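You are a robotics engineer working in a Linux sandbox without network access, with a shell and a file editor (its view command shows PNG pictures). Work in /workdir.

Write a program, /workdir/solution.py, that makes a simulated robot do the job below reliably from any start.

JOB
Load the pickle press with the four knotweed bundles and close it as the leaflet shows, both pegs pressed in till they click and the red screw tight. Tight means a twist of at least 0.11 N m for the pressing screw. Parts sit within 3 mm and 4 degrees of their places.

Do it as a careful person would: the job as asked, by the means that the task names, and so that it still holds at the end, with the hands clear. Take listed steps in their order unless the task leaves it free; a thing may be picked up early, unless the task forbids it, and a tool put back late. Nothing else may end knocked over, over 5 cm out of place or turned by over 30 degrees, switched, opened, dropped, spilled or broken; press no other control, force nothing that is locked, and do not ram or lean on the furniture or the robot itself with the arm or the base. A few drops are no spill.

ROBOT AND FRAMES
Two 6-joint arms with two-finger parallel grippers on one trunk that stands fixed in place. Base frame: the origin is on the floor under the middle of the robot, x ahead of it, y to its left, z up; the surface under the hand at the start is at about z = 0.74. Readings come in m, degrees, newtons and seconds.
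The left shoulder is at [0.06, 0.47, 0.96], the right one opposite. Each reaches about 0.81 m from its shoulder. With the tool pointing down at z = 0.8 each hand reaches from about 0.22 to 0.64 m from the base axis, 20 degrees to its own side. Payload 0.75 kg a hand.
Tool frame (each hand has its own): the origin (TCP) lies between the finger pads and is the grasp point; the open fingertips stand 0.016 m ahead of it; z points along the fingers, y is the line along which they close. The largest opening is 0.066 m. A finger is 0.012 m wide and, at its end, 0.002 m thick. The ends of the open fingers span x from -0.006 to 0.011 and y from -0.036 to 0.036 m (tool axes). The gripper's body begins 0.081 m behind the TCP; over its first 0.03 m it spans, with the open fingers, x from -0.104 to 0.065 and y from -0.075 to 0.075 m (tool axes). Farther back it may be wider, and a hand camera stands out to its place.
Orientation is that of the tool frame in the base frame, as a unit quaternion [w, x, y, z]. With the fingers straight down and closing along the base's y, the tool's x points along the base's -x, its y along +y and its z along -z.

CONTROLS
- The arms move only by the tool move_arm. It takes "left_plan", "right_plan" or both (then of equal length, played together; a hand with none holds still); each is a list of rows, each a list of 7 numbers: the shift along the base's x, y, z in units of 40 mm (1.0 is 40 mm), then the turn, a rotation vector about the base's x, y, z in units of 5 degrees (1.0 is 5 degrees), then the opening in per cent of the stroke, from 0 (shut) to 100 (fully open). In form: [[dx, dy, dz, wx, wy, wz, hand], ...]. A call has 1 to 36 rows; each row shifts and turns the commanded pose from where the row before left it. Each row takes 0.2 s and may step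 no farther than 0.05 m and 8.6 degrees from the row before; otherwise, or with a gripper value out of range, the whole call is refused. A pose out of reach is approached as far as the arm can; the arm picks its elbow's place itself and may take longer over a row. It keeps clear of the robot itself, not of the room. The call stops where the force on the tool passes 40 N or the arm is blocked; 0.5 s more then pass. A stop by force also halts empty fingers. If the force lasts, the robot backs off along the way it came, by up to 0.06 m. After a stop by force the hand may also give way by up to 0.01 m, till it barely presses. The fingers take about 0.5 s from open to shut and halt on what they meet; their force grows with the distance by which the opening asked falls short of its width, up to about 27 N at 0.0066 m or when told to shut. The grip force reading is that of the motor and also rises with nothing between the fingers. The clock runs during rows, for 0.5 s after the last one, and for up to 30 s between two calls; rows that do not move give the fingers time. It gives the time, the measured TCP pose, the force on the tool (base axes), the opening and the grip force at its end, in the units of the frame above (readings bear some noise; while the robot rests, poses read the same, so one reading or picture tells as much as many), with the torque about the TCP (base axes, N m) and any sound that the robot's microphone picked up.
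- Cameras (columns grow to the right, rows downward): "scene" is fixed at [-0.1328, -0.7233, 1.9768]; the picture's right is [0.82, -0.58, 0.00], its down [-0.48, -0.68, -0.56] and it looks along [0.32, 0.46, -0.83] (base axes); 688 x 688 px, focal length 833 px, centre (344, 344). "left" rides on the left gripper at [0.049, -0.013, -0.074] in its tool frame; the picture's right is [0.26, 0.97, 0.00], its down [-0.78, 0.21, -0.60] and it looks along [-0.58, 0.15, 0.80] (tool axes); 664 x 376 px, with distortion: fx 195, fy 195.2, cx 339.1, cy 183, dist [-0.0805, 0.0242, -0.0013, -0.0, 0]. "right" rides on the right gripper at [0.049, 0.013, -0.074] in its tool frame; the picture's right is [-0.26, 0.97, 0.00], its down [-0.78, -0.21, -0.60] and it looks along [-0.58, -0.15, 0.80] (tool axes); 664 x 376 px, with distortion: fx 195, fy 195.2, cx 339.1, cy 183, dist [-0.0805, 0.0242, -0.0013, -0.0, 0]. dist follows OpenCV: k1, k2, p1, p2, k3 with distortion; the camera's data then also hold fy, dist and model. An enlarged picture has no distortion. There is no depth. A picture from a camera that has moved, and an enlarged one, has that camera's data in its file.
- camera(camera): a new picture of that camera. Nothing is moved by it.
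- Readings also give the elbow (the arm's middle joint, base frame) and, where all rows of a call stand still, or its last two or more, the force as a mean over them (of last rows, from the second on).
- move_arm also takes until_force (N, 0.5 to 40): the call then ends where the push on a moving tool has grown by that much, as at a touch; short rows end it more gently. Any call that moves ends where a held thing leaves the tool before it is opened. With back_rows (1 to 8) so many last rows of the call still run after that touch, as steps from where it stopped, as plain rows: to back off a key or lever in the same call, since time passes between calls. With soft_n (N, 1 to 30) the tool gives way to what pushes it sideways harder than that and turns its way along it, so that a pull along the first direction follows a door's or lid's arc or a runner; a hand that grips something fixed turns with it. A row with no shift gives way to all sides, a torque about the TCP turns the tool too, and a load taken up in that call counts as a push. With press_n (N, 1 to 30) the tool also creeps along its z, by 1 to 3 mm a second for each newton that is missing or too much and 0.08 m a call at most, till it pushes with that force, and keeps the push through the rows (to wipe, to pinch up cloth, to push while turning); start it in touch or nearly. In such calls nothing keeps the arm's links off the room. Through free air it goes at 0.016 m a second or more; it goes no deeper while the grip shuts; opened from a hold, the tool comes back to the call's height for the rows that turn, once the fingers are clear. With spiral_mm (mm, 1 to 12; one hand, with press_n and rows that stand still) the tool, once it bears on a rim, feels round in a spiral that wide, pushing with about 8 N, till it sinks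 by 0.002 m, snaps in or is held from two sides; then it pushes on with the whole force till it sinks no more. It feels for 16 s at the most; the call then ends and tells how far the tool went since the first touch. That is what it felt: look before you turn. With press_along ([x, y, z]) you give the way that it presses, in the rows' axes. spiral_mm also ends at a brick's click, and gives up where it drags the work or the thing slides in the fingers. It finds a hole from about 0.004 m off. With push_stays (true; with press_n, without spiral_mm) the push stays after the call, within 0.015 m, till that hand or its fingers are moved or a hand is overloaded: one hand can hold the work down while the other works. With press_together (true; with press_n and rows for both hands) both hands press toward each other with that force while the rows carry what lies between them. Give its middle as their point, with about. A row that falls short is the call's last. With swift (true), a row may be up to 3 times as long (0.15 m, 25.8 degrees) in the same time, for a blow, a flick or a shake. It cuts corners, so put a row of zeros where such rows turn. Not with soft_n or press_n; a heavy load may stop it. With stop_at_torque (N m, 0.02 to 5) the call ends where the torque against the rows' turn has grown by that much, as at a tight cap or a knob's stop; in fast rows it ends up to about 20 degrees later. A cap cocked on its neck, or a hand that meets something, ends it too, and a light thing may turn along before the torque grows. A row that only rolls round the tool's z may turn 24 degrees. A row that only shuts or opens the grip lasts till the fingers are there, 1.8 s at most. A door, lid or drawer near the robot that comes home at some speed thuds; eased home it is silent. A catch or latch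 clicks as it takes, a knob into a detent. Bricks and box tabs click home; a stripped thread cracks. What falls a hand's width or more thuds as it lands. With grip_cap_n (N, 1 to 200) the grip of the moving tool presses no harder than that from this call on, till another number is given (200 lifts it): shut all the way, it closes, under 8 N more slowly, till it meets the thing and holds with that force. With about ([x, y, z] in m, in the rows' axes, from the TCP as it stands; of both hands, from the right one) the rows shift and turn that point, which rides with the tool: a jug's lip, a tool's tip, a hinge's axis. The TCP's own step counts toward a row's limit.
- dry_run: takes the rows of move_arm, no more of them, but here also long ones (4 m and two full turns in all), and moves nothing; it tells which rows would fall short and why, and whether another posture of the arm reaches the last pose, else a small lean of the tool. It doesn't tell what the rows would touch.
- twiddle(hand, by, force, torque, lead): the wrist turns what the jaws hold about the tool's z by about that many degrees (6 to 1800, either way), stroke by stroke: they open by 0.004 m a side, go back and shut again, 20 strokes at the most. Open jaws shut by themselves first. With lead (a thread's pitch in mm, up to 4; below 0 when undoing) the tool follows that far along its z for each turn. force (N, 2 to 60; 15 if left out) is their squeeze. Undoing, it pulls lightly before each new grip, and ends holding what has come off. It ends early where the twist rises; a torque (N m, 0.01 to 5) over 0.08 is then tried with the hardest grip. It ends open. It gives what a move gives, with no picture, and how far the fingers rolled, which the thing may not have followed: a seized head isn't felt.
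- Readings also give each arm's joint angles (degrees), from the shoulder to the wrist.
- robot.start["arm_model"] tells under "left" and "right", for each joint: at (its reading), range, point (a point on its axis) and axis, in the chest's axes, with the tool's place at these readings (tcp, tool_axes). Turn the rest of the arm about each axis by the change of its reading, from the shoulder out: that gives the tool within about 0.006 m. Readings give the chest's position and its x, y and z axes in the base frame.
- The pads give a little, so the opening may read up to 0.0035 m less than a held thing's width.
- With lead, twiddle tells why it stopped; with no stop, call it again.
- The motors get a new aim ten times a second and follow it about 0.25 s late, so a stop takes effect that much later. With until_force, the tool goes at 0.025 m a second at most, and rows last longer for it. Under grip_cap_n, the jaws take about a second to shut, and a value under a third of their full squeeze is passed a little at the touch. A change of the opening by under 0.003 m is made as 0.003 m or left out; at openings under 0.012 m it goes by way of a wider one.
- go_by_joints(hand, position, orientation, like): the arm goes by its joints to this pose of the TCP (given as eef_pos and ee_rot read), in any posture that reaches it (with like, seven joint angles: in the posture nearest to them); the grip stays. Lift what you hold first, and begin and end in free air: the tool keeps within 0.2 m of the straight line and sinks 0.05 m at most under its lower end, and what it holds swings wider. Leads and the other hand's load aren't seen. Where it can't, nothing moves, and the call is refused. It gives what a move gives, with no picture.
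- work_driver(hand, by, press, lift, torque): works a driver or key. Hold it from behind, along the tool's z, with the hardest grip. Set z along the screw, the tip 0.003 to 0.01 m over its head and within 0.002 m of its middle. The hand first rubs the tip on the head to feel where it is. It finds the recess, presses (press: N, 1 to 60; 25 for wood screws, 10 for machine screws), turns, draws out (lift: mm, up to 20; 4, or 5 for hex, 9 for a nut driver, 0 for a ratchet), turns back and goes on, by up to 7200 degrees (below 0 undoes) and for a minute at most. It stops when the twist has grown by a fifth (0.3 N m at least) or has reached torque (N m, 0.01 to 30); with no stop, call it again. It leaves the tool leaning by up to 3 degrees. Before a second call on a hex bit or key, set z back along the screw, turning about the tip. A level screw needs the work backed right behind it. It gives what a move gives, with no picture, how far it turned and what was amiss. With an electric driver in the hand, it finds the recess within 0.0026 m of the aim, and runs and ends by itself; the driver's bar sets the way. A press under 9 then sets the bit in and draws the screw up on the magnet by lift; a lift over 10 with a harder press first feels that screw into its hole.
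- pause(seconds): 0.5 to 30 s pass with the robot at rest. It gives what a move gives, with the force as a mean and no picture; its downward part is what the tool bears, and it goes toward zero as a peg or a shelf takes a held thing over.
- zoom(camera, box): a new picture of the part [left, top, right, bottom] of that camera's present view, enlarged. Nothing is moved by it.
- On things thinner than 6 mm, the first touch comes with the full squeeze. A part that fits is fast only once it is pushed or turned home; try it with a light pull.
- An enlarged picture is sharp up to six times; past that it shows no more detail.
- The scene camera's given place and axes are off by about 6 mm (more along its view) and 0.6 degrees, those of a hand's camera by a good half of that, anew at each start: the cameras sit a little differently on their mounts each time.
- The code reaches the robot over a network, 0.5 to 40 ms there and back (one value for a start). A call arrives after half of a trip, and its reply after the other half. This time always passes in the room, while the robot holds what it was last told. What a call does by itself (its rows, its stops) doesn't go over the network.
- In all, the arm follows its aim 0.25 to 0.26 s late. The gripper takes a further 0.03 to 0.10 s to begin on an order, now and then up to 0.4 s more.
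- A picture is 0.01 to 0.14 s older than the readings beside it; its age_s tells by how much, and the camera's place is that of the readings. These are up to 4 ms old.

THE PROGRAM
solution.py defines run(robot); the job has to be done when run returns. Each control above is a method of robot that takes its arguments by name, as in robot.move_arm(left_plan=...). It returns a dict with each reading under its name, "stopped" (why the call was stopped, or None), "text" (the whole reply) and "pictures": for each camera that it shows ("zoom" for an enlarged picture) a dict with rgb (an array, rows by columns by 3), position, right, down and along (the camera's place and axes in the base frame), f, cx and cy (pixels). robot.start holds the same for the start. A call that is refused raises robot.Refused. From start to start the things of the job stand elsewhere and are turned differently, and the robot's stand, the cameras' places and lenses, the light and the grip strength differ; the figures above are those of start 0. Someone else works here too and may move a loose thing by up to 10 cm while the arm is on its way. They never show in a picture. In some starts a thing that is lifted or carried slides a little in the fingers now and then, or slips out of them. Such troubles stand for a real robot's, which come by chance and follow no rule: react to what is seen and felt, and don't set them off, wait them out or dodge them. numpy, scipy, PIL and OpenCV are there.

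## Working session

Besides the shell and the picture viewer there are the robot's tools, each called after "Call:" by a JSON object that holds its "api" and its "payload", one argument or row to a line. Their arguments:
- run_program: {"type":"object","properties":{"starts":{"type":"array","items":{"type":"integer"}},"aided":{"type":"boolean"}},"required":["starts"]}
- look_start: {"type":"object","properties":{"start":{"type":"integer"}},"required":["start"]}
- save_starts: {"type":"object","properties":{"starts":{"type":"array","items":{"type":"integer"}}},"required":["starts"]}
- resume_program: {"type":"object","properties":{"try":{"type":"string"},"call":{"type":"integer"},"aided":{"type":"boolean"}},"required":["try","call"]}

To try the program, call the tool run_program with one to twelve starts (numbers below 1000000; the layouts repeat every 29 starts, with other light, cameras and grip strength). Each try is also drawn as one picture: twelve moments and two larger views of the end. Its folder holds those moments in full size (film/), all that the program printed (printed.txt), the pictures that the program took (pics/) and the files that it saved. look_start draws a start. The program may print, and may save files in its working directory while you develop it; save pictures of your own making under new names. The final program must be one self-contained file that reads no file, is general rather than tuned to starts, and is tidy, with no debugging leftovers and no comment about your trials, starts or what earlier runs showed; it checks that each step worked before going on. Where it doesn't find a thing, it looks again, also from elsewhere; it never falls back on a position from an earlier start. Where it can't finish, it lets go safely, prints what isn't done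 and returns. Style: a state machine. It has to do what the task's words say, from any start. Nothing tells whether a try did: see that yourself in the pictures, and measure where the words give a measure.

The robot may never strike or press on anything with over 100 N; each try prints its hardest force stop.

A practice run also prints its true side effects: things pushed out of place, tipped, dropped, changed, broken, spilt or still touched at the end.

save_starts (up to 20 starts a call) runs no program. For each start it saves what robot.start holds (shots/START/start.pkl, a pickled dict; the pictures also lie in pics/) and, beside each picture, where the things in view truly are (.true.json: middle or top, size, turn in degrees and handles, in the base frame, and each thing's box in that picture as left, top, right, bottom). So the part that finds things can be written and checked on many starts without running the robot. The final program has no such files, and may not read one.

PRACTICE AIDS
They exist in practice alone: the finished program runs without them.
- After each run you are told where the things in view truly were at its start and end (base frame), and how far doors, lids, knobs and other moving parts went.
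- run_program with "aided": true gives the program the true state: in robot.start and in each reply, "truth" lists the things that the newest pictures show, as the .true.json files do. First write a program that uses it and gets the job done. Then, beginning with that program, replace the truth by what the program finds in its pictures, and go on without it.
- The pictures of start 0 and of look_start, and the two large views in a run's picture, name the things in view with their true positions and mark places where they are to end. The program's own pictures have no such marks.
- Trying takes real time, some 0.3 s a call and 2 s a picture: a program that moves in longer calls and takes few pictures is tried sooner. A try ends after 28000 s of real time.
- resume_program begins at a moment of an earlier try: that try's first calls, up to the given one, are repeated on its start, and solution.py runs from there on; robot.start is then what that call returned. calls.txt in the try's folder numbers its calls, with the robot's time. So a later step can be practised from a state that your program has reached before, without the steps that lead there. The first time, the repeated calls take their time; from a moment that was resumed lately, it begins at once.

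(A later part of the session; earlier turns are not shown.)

```bash
cd /workdir; cat src/g_planner.py; cat dev/t30.py
```

```text
# ---------------------------------------------------------------- grasps and ways

DOWN = spin(Y, 180)


class Grasp:
    """A way to hold a shape: the tool's pose in the shape's frame, the width held and the opening to come with.

    The fingers pinch at spot (mm), back mm from their tips. They start out pointing down on the resting shape
    and closing along y; yaw turns them, roll tips them sideways and lean swings them about their closing line.
    snap is the roll that is added as the shape turns its faces to the closing fingers, askew the yaw that is undone.
    freed is the opening with which to let go, if less than that to come with.
    cost tells how ill the grasp suits fitting the thing into the press.
    """

    def __init__(self, spot, back, width, opening, yaw=0, lean=0, roll=0, snap=0, freed=np.inf, askew=0, cost=0.0,
                 rest=np.eye(4)):
        def tool(turned_by, rolled_by):
            return (pose(rest[:3, :3].T) @ shift(*spot) @ spin(UP, turned_by) @ DOWN @ spin(X, rolled_by)
                    @ spin(Y, lean) @ shift(-2.6, 0, back - 16))

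        self.tool = tool(yaw + askew, roll)
        self.snap = self.tool @ inverse(tool(yaw, roll + snap))
        self.width, self.opening, self.freed = width * MM, opening * MM, min(freed, opening) * MM
        self.askew, self.cost = abs(askew), cost
        self.yaw, self.lean, self.roll = yaw, lean, roll

    def narrowed(self):
        """This grasp for tight places: less wide open and less deep."""
        other = copy(self)
        other.tool, other.opening = backed(self.tool, 1.5), min(self.opening, self.width + 4.5 * MM)
        other.freed = min(self.freed, other.opening)
        return other


def flat_grasps(spot, back, width, opening, yaws):
    return [Grasp(spot, back, width, opening, yaw, lean) for yaw in yaws for lean in range(-45, 46, 9)]


def knob_grasps(height, width):
    """On a round knob. With the fingers closing lengthwise the camera sees both ends of the tub."""
    return [Grasp((0, 0, height), 6, width, width + 18, yaw, lean, cost=1.5 * np.cos(np.radians(yaw)) ** 2)
            for yaw in range(0, 360, 30) for lean in range(-45, 46, 9)]


def bundle_grasps(back, play):
    """Across the middle, tipped sideways onto the flats; or upright, in the middle or off it."""
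    grasps = []
    for yaw in (90, -90):
        for lean in range(-48, 49, 8):
            cost = (lean / 14) ** 2
            grasps += [Grasp((0, 0, 0), back, 27.3, 27.3 + play, yaw, lean, 23 * side, 6 * side, 31.5, cost=cost + 1)
                       for side in (-1, 1)]
            grasps += [Grasp((0, y, 0), max(back + 1, 3), 29, 29 + 1.5 * play, yaw, lean, freed=34,
                             cost=cost + abs(y) / 30) for y in (-30, 0, 30)]
    return grasps


def lying_grasps(spot, back, width, opening, yaw, leans=range(-48, 49, 8), rolls=(0,), askews=(0,), fitting=False):
    """On a lying peg or screw, both ways round. One for fitting leans over the head and has the camera on the stem."""
    return [Grasp(spot, back, width, opening, yaw + flip, lean * way, roll, askew=askew, rest=PEG.rest,
                  cost=((lean - 38) / 20) ** 2 if fitting and way == 1 and lean >= 16 else np.inf)
            for flip, way in ((0, 1), (180, -1)) for lean in leans for roll in rolls for askew in askews]


def far_grasps(spots, back, width, opening, yaws, askews=(0,), rolls=(0,)):
    """For things that are out of the other grasps' reach: leaning far over, and maybe not square to the thing."""
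    return [Grasp(spot, back, width, opening, yaw, lean, roll, askew=askew)
            for spot in spots for yaw in yaws for askew in askews for roll in rolls for lean in FAR_LEANS]


def fingertip_grasps(shape, leans, rest):
    """The shut fingertips on top of a shape."""
    top = (shape.points @ rest[2, :3]).max() / MM
    return [Grasp((0, 0, top), 0, 0, 0, yaw, lean, rest=rest) for yaw in range(0, 360, 30) for lean in leans]


FAR_LEANS, ASKEWS = range(-54, 55, 9), range(-45, 46, 15)
GRASPS = {
    TUB: [grasp for y in (-52, 52) for grasp in flat_grasps((0, y, 58), 12, 4, 26, (0, 180))],
    GRID: flat_grasps((0, 0, 19), 8, 12, 32, (90, -90)),
    PLATE: knob_grasps(14.5, 28),
    LID: knob_grasps(19.5, 38),
    LIDDED_TUB: knob_grasps(80, 38),
    BUNDLE: bundle_grasps(4, 8),
    PEG: (lying_grasps((0, -1.5, 0), 4, 20, 33, -90, rolls=(-18, 0, 18), fitting=True)
          + lying_grasps((0, 7.9, 0), 4, 30.8, 43, 0)
          + lying_grasps((0, 16, 0), 3.5, 8.9, 19, -90, range(-48, 1, 8))),
    SCREW: (lying_grasps((0, -0.6, 0), 5, 56, 66, -90, fitting=True)
            + lying_grasps((0, 15.3, 0), 5, 48.6, 62, 0)
            + lying_grasps((0, 24, 0), 5, 14.4, 27, -90, range(-48, 17, 8))
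            + lying_grasps((21.5, -0.6, 0), 5, 15.8, 29, 0, range(0, 49, 8))
            + lying_grasps((-21.5, -0.6, 0), 5, 15.8, 29, 180, range(0, 49, 8))),
}
BAY_GRASPS = bundle_grasps(0, 4.5)
RESCUE_GRASPS = {
    TUB: [grasp for x in (-82, 82) for y in (-32, 32) for grasp in flat_grasps((x, y, 58), 12, 4, 26, (90, -90))],
    GRID: flat_grasps((0, 0, 19), 8, 40, 56, (0, 180)),
    PLATE: far_grasps([(0, 0, 14.5)], 6, 28, 46, range(0, 360, 30)),
    LID: far_grasps([(0, 0, 19.5)], 6, 38, 56, range(0, 360, 30)),
    BUNDLE: (far_grasps([(0, y, 0) for y in (-28, 0, 28)], 5, 29, 62, (90, -90), (-40, -20, 0, 20, 40))
             + far_grasps([(0, y, 0) for y in (-28, 0, 28)], 3, 27.3, 37, (90, -90), rolls=(-33, 33))),
    PEG: (lying_grasps((0, 0, 0), 4, 20, 40, -90, FAR_LEANS, askews=ASKEWS)
          + lying_grasps((0, 7.9, 0), 4, 30.8, 48, 0, FAR_LEANS, askews=ASKEWS[1:-1])),
    SCREW: (lying_grasps((0, 26, 0), 5, 14.4, 34, -90, FAR_LEANS[:7], askews=ASKEWS)
            + lying_grasps((0, -0.6, 0), 5, 56, 66, -90, FAR_LEANS, askews=(-10, 0, 10))
            + lying_grasps((21.5, -0.6, 0), 5, 15.8, 36, 0, FAR_LEANS[6:], askews=ASKEWS[1:-1])
            + lying_grasps((-21.5, -0.6, 0), 5, 15.8, 36, 180, FAR_LEANS[6:], askews=ASKEWS[1:-1])),
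}
HAND_POINTS = np.vstack([lattice(piece, 22 * MM) for piece in HAND_BODY])
BODY_MARGIN = 5 * MM


@lru_cache(maxsize=64)
def finger_points(opening):
    pieces = [piece.reshape(2, 2, 2, 3).swapaxes(0, 2) for piece in fingers(opening, (0, 24))]
    coarse = [piece.reshape(2, 2, 2, 3) for piece in fingers(opening, (24, 56))] + finger_roots(opening)
    return np.vstack([lattice(piece, 6 * MM) for piece in pieces] + [lattice(piece, 12 * MM) for piece in coarse])


def stalk_distance(at, points):
    """Distance from points to a bundle."""
    x, y, z = abs(apply(inverse(at), points)).T
    return np.max([np.maximum(0.866 * x + 0.5 * z, z) - 13.7 * MM, np.hypot(x, z) - 15 * MM, y - 45 * MM], axis=0)


class Room:
    """What the hands have to keep clear of: the table and some shapes at their poses."""

    def __init__(self, obstacles):
        self.obstacles = obstacles

    def distance(self, points):
        """The least distance of each set of points (the last but one axis) from anything."""
        nearest = points[..., 2] - TABLE
        for shape, at in self.obstacles:
            close = norm(points - at[:3, 3]) < shape.radius + 0.04
            if close.any():
                found = (stalk_distance(at, points[close]) if shape is BUNDLE
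                         else box_distance(at, shape.boxes, points[close]))
                nearest[close] = np.minimum(nearest[close], found)
        return nearest.min(-1)

    def leeway(self, points):
        """The least distance of each set of points from anything but the boards' decks, as seen from above."""
        corner, cell = np.array([-0.2, -1.0]), 2 * MM
        plan = np.ones((1000, 700), np.uint8)
        for shape, at in self.obstacles:
            for piece in shape.blocks[shape in BOARDS:]:
                cv2.fillConvexPoly(plan, cv2.convexHull(np.int32((apply(at, piece)[:, :2] - corner) / cell)), 0)
        x, y = np.moveaxis(np.int32((points[..., :2] - corner) / cell), -1, 0)
        return cell * cv2.distanceTransform(plan, cv2.DIST_L2, 5)[y, x].min(-1)

    def clearance(self, tools, opening, load=np.zeros((0, 3))):
        """The least gap at each of some tool poses; load holds the points of a held thing in the tool frame."""
        points = np.vstack([finger_points(opening), load])
        gaps = np.minimum(self.distance(apply(tools, points)), self.distance(apply(tools, HAND_POINTS)) - BODY_MARGIN)
        for shape, at in self.obstacles:
            close = (gaps < 15 * MM) & (norm(tools[:, :3, 3] - at[:3, 3]) < shape.radius + 0.08)
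            if shape in (TUB, GRID) and close.any():
                brims = (apply(at, shape.brims) - tools[close, None, :3, 3]) @ tools[close, :3, :3]
                found = finger_distance(brims, opening)
                if shape is TUB:
                    bulk = hand_shape(opening).boxes[:len(HAND_BODY) + 2]
                    found = np.minimum(found, box_distance(np.eye(4), bulk, brims) - 0.7 * BODY_MARGIN)
                gaps[close] = np.minimum(gaps[close], found.min(1))
        return gaps


def strain(hand, tools, lift=30):
    """How awkward some tool poses and the ways to them are for an arm; infinite where it cannot do them."""
    postures = hand.arm.postures(hand.as_read(np.stack([tools, backed(tools, 45), raised(tools, lift)])))
    slack = hand.arm.slack(postures).min(0)
    swing = np.nan_to_num(np.ptp(postures, axis=0).max(-1), nan=99)
    bend = np.nan_to_num(postures[..., 2].min(0))
    cost = (3 * np.exp(-np.maximum(slack, 0) / 8) + 8 * np.exp(-bend / 18)
            + (angle_between(tools[..., :3, 2], -UP) / 45) ** 2)
    return np.where((slack > 0) & (swing < 45), cost, np.inf)


def crowding(gaps):
    return np.where(gaps > -1.5 * MM, 2 * np.exp(-np.maximum(gaps, -2 * MM) / (2.5 * MM)), np.inf)


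def pick_cost(room, tool, grasp):
    return crowding(room.clearance(np.array([backed(tool, mm) for mm in (0, 10, 25)]), grasp.opening).min())


def place_cost(room, tool, grasp):
    held = room.clearance(np.array([raised(tool, mm) for mm in (0, 15, 35)]), grasp.width)
    freed = room.clearance(np.array([backed(tool, mm) for mm in (0, 12, 30)]), grasp.freed)
    return 2.5 * crowding(min(held.min(), freed.min()))


class Plan:
    """One hand takes a thing with a grasp and puts it at one of some goals, given by its index."""

    def __init__(self, hand, grasp, choice, cost):
        self.hand, self.grasp, self.choice, self.cost = hand, grasp, choice, cost


def cheapest(bounds, extra, limit=400):
    """The index with the least sum of a cheap bound and a dear extra cost, and that sum."""
    best, least = None, np.inf
    for flat in np.argsort(bounds, axis=None)[:limit]:
        index = np.unravel_index(flat, bounds.shape)
        if not bounds[index] < least - 0.1:
            break
        cost = bounds[index] + extra(*index)
        if cost < least:
            best, least = index, cost
    return best, least


class Planner:
    """Weighs the ways to move a shape about a room. Tables of costs have a row per hand and a column per grasp."""

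    def __init__(self, room, hands, grasps):
        self.room, self.hands, self.grasps = room, hands, grasps
        self.tools = np.array([grasp.tool for grasp in grasps])
        self.misfits = np.array([grasp.cost for grasp in grasps])

    def strains(self, poses, lift=30):
        return np.array([strain(hand, poses[..., None, :, :] @ self.tools, lift) for hand in self.hands])

    def pick_cost(self, at, g):
        return pick_cost(self.room, at @ self.tools[g], self.grasps[g])

    def place_cost(self, at, g):
        return place_cost(self.room, at @ self.tools[g], self.grasps[g])

    def takes(self, thing):
        """The costs of taking a thing from where it lies; grasps like those that missed it cost more."""
        costs = self.strains(thing.pose)
        for g in np.flatnonzero(np.isfinite(costs).any(0)):
            costs[:, g] += self.pick_cost(thing.pose, g)
        for hand, missed in thing.misses:
            apart = np.array([gap(missed, thing.pose @ tool) for tool in self.tools]) / [20 * MM, 25]
            costs[self.hands.index(hand)] += 3 * np.exp(-norm(apart) ** 2) + 0.5 * (apart[:, 0] < 2)
        return costs

    def handiest(self, thing):
        """The plan that just gets at a thing most easily."""
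        costs = self.takes(thing) + [grasp.askew / 12 for grasp in self.grasps]
        h, g = np.unravel_index(costs.argmin(), costs.shape)
        return Plan(self.hands[h], self.grasps[g], None, costs[h, g])

    def puts(self, goals, lift, surcharges):
        """The least costs of putting it at one of the goals, and which goal that is."""
        bounds = self.strains(goals, lift) + self.misfits + np.reshape(surcharges, (-1, 1))
        costs = np.full((len(self.hands), len(self.grasps)), np.inf)
        choices = np.zeros(costs.shape, int)
        crowded = lru_cache(maxsize=None)(lambda goal, g: self.place_cost(goals[goal], g))
        for h, g in np.ndindex(costs.shape):
            index, costs[h, g] = cheapest(bounds[h, :, g], lambda goal: crowded(goal, g))
            choices[h, g] = index[0] if index else 0
        return costs, choices

    def direct(self, takes, puts):
        costs = takes + puts[0]
        h, g = np.unravel_index(costs.argmin(), costs.shape)
        return Plan(self.hands[h], self.grasps[g], puts[1][h, g], costs[h, g])

    def relay(self, takes, puts, stages, stranded):
        """The plan to set the shape down at a stage from which it goes on best, or else at the least stranded cost."""
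        strains, legs = self.strains(stages), {}
        bounds = (strains + takes[:, None]).min((0, 2)) + np.minimum((strains + puts[0][:, None]).min((0, 2)), stranded)

        def excess(s):
            legs[s], first = cheapest(strains[:, s] + takes, lambda _, g: self.place_cost(stages[s], g), 12)
            second = cheapest(strains[:, s] + puts[0], lambda _, g: self.pick_cost(stages[s], g), 12)[1]
            return first + min(second, stranded[s]) - bounds[s]

        index, cost = cheapest(bounds, excess, 60)
        if index is None:
            return Plan(None, None, None, np.inf)
        h, g = legs[index[0]]
        return Plan(self.hands[h], self.grasps[g], index[0], cost)


def free_way(room, hand, target):
    """Postures that lead a hand to a target pose clear of everything, as low as that allows."""
    arm, load = hand.arm, hand.load_points()
    start, goal = arm.goal, arm.postures(hand.as_read(target))
    if arm.slack(goal) < -5:
        raise Setback(f"the {arm.side} arm cannot reach there")
    ends = arm.poses(np.array([start, goal]))
    opening = max(arm.width, arm.opening)
    gaps = room.clearance(np.array([hand.true(end) for end in ends]), opening, load)
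    inward = unit((arm.shoulder - ends[:, :3, 3]) * [1, 1, 0])
    detours = [(lift, pull) for lift in (0, 0.025, 0.05, 0.09, 0.15) for pull in (0, 0.06, 0.14, -0.05)]
    narrow = []
    for lift, pull in [(None, 0), *detours]:
        corners = [start, goal]
        if lift is not None:
            rise = ends[:, 2, 3].max() + lift - ends[:, 2, 3]
            corners[1:1] = arm.postures(moved(ends, rise[:, None] * UP + pull * inward))
            if arm.slack(np.array(corners[1:3])).min() < -5:
                continue
        path = np.vstack([np.linspace(a, b, int((abs(b - a) * [3, 3, 2, 1, 1, 0.7]).max() / 7) + 2)
                          for a, b in zip(corners, corners[1:])])
        tools = arm.poses(path)
        needed = (gaps - 2 * MM + 0.25 * norm(tools[:, None, :3, 3] - ends[:, :3, 3])).min(1)
        needed = np.minimum(needed, 30 * MM if hand.load else 20 * MM)
        found = room.clearance(np.array([hand.true(tool) for tool in tools]), opening, load)
        if (found >= needed).all():
            return corners[1:]
        if (found >= np.minimum(needed, np.clip(gaps.min() - 2 * MM, 4 * MM, 10 * MM))).all():
            narrow.append((np.maximum(needed - found, 0).sum(), corners[1:]))
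    if not narrow:
        raise Setback(f"the {arm.side} hand has no free way")
    return min(narrow, key=lambda way: way[0])[1]
import sys; sys.path.insert(0,'/workdir/dev'); import os; os.chdir('/tmp')
from sol import *
from builtins import print
import glob,time
class Stop(Exception): pass
def fake_aside(s,t,site): print('   aside',t.name,t.pose[:2,3].round(2),'site',site[:2,3].round(3),yaw_of(site).round()); raise Stop
def fake_fetch(s,t,sites,lift,sur): b=sites[np.argmin(sur)]; print('   move to',b[:2,3].round(3),yaw_of(b).round(),'extra %.1f'%np.min(sur)); raise Stop
_e=PressJob.efforts
def eff(s,sites): r=_e(s,sites); print('  now',sites[0][:2,3].round(3),yaw_of(sites[0]).round(),'%.0f best %.0f n %d'%(r[0],r.min(),len(r)),end=''); return r
PressJob.move_aside=fake_aside; PressJob.fetch=fake_fetch; PressJob.efforts=eff
for d in sorted(glob.glob('/workdir/runs/05[567]_start*')):
    if d.endswith(('056_start19','056_start24','056_start25','056_start27','055_start19','055_start21')): continue
    job,_=restore(None,sorted(glob.glob(f'{d}/ck_TUB_*.pkl'),key=lambda f:int(f.split('_')[-1][:-4]))[0])
    job.pending=State.GRID; t0=time.time(); print(d[-11:],end='')
    try: job.place_tub(); print('   stays')
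    except Stop: pass
print(time.time()-t0)
```

```bash
cd /workdir; cat src/e_map.py; ls runs/057_start19 | head -30; ls shots/19/pics
```

```text
# ---------------------------------------------------------------- cameras and the map of the table

class Thing:
    """Something on the table. Its pose is relative to its carrier (a hand or another thing) if it has one."""

    def __init__(self, name, shape):
        self.name, self.shape = name, shape
        self.carrier, self.local = None, None
        self.last_seen, self.misses = None, []

    @property
    def pose(self):
        return self.local if self.carrier is None else self.carrier.pose @ self.local

    @property
    def known(self):
        return self.local is not None and (self.carrier is None or self.carrier.known)

    @property
    def root(self):
        """The hand or loose thing with which it moves."""
        return self if self.carrier is None else getattr(self.carrier, "root", self.carrier)


class Camera:
    """A camera whose readings are off by `local`: a turn about, and a shift of, the frame that it rides on."""

    known, carrier = True, None

    def __init__(self, robot, name, read):
        self.robot, self.name, self.read = robot, name, read
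        self.lens = robot.start["pictures"][name]
        self.size = np.array(self.lens["rgb"].shape[1::-1])
        self.mount = inverse(read) @ camera_pose(self.lens)
        self.local = np.eye(4)

    def true(self, read):
        return pose(self.local[:3, :3] @ read[:3, :3], read[:3, 3] + self.local[:3, 3])

    def as_read(self, poses):
        out = moved(poses, -self.local[:3, 3])
        out[..., :3, :3] = self.local[:3, :3].T @ out[..., :3, :3]
        return out

    @property
    def pose(self):
        return self.true(self.read)

    def drift(self):
        """Covariance by which its error may have changed since this was last asked."""
        return np.zeros((6, 6))

    def track(self, place):
        """Take in the place that a picture gives for the camera."""

    def box_around(self, points):
        """The part of the plain picture that shows these points, or None."""
        seen = apply(inverse(self.pose @ self.mount), points)
        rays = seen[:, :2] / np.maximum(seen[:, 2:], 0.01)
        square = np.minimum((rays ** 2).sum(1, keepdims=True), 3.0)
        first, second = self.lens.get("dist", (0, 0))[:2]
        pixels = rays * (1 + first * square + second * square ** 2) * self.lens["f"] + (self.lens["cx"], self.lens["cy"])
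        low, high = np.clip(pixels.min(0) - 3, 0, self.size), np.clip(pixels.max(0) + 3, 0, self.size)
        if (high - low).min() < 6:
            return None
        half = np.maximum(high - low, self.size / 6) / 2
        middle = np.clip((low + high) / 2, half, self.size - half)
        return np.r_[middle - half, middle + half]

    def view(self, box=None):
        box = np.r_[0, 0, self.size] if box is None else box
        picture = self.robot.zoom(camera=self.name, box=[int(round(side)) for side in box])["pictures"]["zoom"]
        self.track(camera_pose(picture))
        return View.of(picture, self.pose @ self.mount)

    def wide_view(self):
        """The whole view at twice the plain picture's sharpness, pieced together from its quarters."""
        half = self.size // 2
        quarters = [self.view(np.r_[half * (i, j), half * (i + 1, j + 1)]) for j in (0, 1) for i in (0, 1)]
        whole = self.view()
        focal, centre, size = 2 * whole.focal, 2 * whole.centre + 0.5, 2 * whole.size
        rgb = cv2.resize(whole.rgb, size, interpolation=cv2.INTER_CUBIC)
        for part in quarters:
            scale = focal / part.focal
            placing = np.column_stack([scale * np.eye(2), centre - scale * part.centre])
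            cv2.warpAffine(part.rgb, placing, size, rgb, cv2.INTER_LINEAR, cv2.BORDER_TRANSPARENT)
        return View(rgb, focal, centre, whole.camera)

    def mask(self, view, held=False):
        """Hide from a view what the robot itself covers."""


class Hand(Camera):
    """An arm's gripper with its camera. Its pose is that of the tool."""

    def __init__(self, robot, side):
        self.arm = Arm(robot, side)
        super().__init__(robot, side, self.arm.tool)
        self.load, self.grasp = None, None
        self.last_posture = self.arm.posture
        self.pictured_reply, self.read_mount = None, None

    @property
    def read(self):
        return self.arm.tool

    @read.setter
    def read(self, tool):
        self.arm.tool, self.arm.posture = tool, self.arm.postures(tool)

    def track(self, place):
        """The arm creeps at rest; follow that from the first picture after its last move."""
        if self.pictured_reply is not self.arm.reply:
            self.pictured_reply, self.read_mount = self.arm.reply, inverse(self.read) @ place
        self.read = place @ inverse(self.read_mount)

    def drift(self):
        change = np.nan_to_num(norm((self.arm.posture - self.last_posture) * [1, 1, 1, 1, 1, 0.4]))
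        self.last_posture = self.arm.posture
        return spread(min(0.07 * change, 6.0), min(0.016 * change, 1.4))

    def load_points(self):
        """Points on what it holds, in the tool frame."""
        return apply(self.load.local, self.load.shape.skin) if self.load else np.zeros((0, 3))

    def obstacles(self, tool):
        """The shapes and poses of the hand and its arm when the tool is at a pose."""
        elbow, wrist = self.arm.joints(self.arm.postures(self.as_read(tool)))
        ends = (wrist, self.arm.shoulder) if np.isfinite(elbow).all() else ()
        return [(hand_shape(self.arm.width), tool)] + [(LIMB, pose(align(X, elbow - end), end)) for end in ends]

    def burden(self, tool):
        return [(self.load.shape, tool @ self.load.local)] if self.load else []

    def mask(self, view, held=False):
        view.hide(fingers(self.arm.width, margin=0.7) + finger_roots(self.arm.width), self.pose)
        if self.load and not held:
            shape = self.load.shape
            view.hide([grown(piece, min(0.025 * shape.radius, 2 * MM)) for piece in shape.solids], self.load.pose)

    def calibrate(self):
        """Find where the camera really sits on the hand from the outline of the fingers."""
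        tool, doubt, worst = np.eye(4), spread(3.5, 0.35), 1.0
        for opening in (Arm.OPEN, 0.03):
            width = self.arm.grip(opening)
            tips = Shape(-WHITE, fingers(width, (0, 30)))
            view = self.view(self.box_around(apply(self.pose, block(20, 500 * width + 20, (-14, 24)))))
            view.camera = self.mount
            heights = [shift(z=z) for z in range(-9, 10)]
            guess = Sweep(view, tips, 0.7 * MM, 0.1).peaks(heights, (X, Y), 10 * MM, points=90)[0][1]
            guess = guess if opening == Arm.OPEN else tool
            view.hide(fingers(width, (29, 64), 1.5), guess)
            fit = Fit(view, tips, tool, doubt, guess)
            tool, doubt, worst = fit.pose, fit.covariance, min(worst, fit.match)
        self.mount = inverse(tool) @ self.mount
        return worst > 0.65


class Map:
    """Keeps the things' poses and the cameras' errors in step with one another (a Kalman filter).

    Each has six numbers in the state: the twist by which its local pose may be off, in its carrier's axes.
    """

    def __init__(self, cameras, things):
        self.slots = {item: slice(6 * i, 6 * i + 6) for i, item in enumerate([*cameras, *things])}
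        self.covariance = np.zeros((6 * len(self.slots),) * 2)
        for camera in cameras:
            self.loosen(camera, spread(6, 3.5) if isinstance(camera, Hand) else spread(9, 0.7))

    @staticmethod
    def _axes(carrier):
        return np.eye(6) if carrier is None else np.kron(np.eye(2), carrier.pose[:3, :3])

    def loosen(self, item, covariance):
        axes = self._axes(item.carrier)
        self.covariance[self.slots[item], self.slots[item]] += axes.T @ covariance @ axes

    def _riding(self, item, point):
        """How the state moves a frame at point that is fixed to item."""
        rows = np.zeros((6, len(self.covariance)))
        while item is not None:
            lever = np.eye(6)
            lever[:3, 3:] = np.cross(np.eye(3), point - item.pose[:3, 3]).T
            rows[:, self.slots[item]] = lever @ self._axes(item.carrier)
            item = item.carrier
        return rows

    def enter(self, thing, at, covariance, beside=None, carrier=None):
        """Put a thing on the map, loose or with a carrier; beside names what its pose was reckoned from."""
        slot = self.slots[thing]
        rows = self._axes(carrier).T @ (self._riding(beside, at[:3, 3]) - self._riding(carrier, at[:3, 3]))
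        shared = rows @ self.covariance
        own = shared @ rows.T
        self.covariance[slot], self.covariance[:, slot] = shared, shared.T
        self.covariance[slot, slot] = own
        thing.carrier, thing.local = carrier, at if carrier is None else inverse(carrier.pose) @ at
        self.loosen(thing, covariance)

    @staticmethod
    def forget(thing):
        thing.last_seen, thing.carrier, thing.local = thing.pose, None, None

    def height_doubt(self, camera):
        """What a camera's error adds to the covariance of a guess that a thing lies flat at some height."""
        self.loosen(camera, camera.drift())
        own = self.covariance[self.slots[camera], self.slots[camera]]
        return np.diag(np.diag(own) * [0, 0, 2, 1, 1, 0])

    def doubt(self, camera, thing):
        """Covariance of a thing's pose as seen from a camera, and the rows that give it."""
        for item in (camera, thing.root):
            if isinstance(item, Hand):
                self.loosen(item, item.drift())
        point = thing.pose[:3, 3]
        rows = self._riding(thing, point) - self._riding(camera, point)
        ray = point - (camera.pose @ camera.mount)[:3, 3]
        ragged = thing.shape.ragged
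        flaws = spread(0.15 + 1.0 * norm(ray), 0.3 + ragged * np.array([45, 45, 5]), pose(align(UP, ray)))
        flaws[:3, :3] += np.outer(ray, ray) * (0.003 + 0.4 * MM / thing.shape.radius + ragged) ** 2
        return rows @ self.covariance @ rows.T + flaws, rows

    def absorb(self, fit, prior, rows):
        gain = self.covariance @ rows.T @ np.linalg.inv(prior)
        self._correct(gain @ fit.twist, gain @ (prior - fit.covariance) @ gain.T)

    def touch(self, thing, height):
        """Take in that a thing was felt to be at a height."""
        shared = self.covariance @ self._riding(thing, thing.pose[:3, 3])[2]
        gain = shared / (self._riding(thing, thing.pose[:3, 3])[2] @ shared + MM ** 2)
        self._correct(gain * (height - thing.pose[2, 3]), np.outer(gain, shared))

    def _correct(self, change, learnt):
        self.covariance -= learnt
        self.covariance = (self.covariance + self.covariance.T) / 2
        for item, slot in self.slots.items():
            if item.local is not None:
                item.local = nudged(item.local, change[slot])
calls.txt
ck_BUNDLES_133.pkl
ck_BUNDLES_206.pkl
ck_BUNDLES_215.pkl
ck_BUNDLES_286.pkl
ck_BUNDLES_331.pkl
ck_BUNDLES_384.pkl
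ck_BUNDLES_391.pkl
ck_BUNDLES_397.pkl
ck_BUNDLES_403.pkl
ck_BUNDLES_409.pkl
ck_BUNDLES_415.pkl
ck_BUNDLES_421.pkl
ck_BUNDLES_427.pkl
ck_BUNDLES_433.pkl
ck_GRID_70.pkl
ck_LID_498.pkl
ck_LID_515.pkl
ck_PEGS_547.pkl
ck_PEGS_595.pkl
ck_PEGS_677.pkl
ck_PLATE_433.pkl
ck_SCREW_677.pkl
ck_SURVEY_2.pkl
ck_TIGHTEN_725.pkl
ck_TUB_44.pkl
dev.txt
film
film.png
o
000_left.json
000_left.png
000_left.true.json
000_right.json
000_right.png
000_right.true.json
000_scene.json
000_scene.png
000_scene.true.json
```

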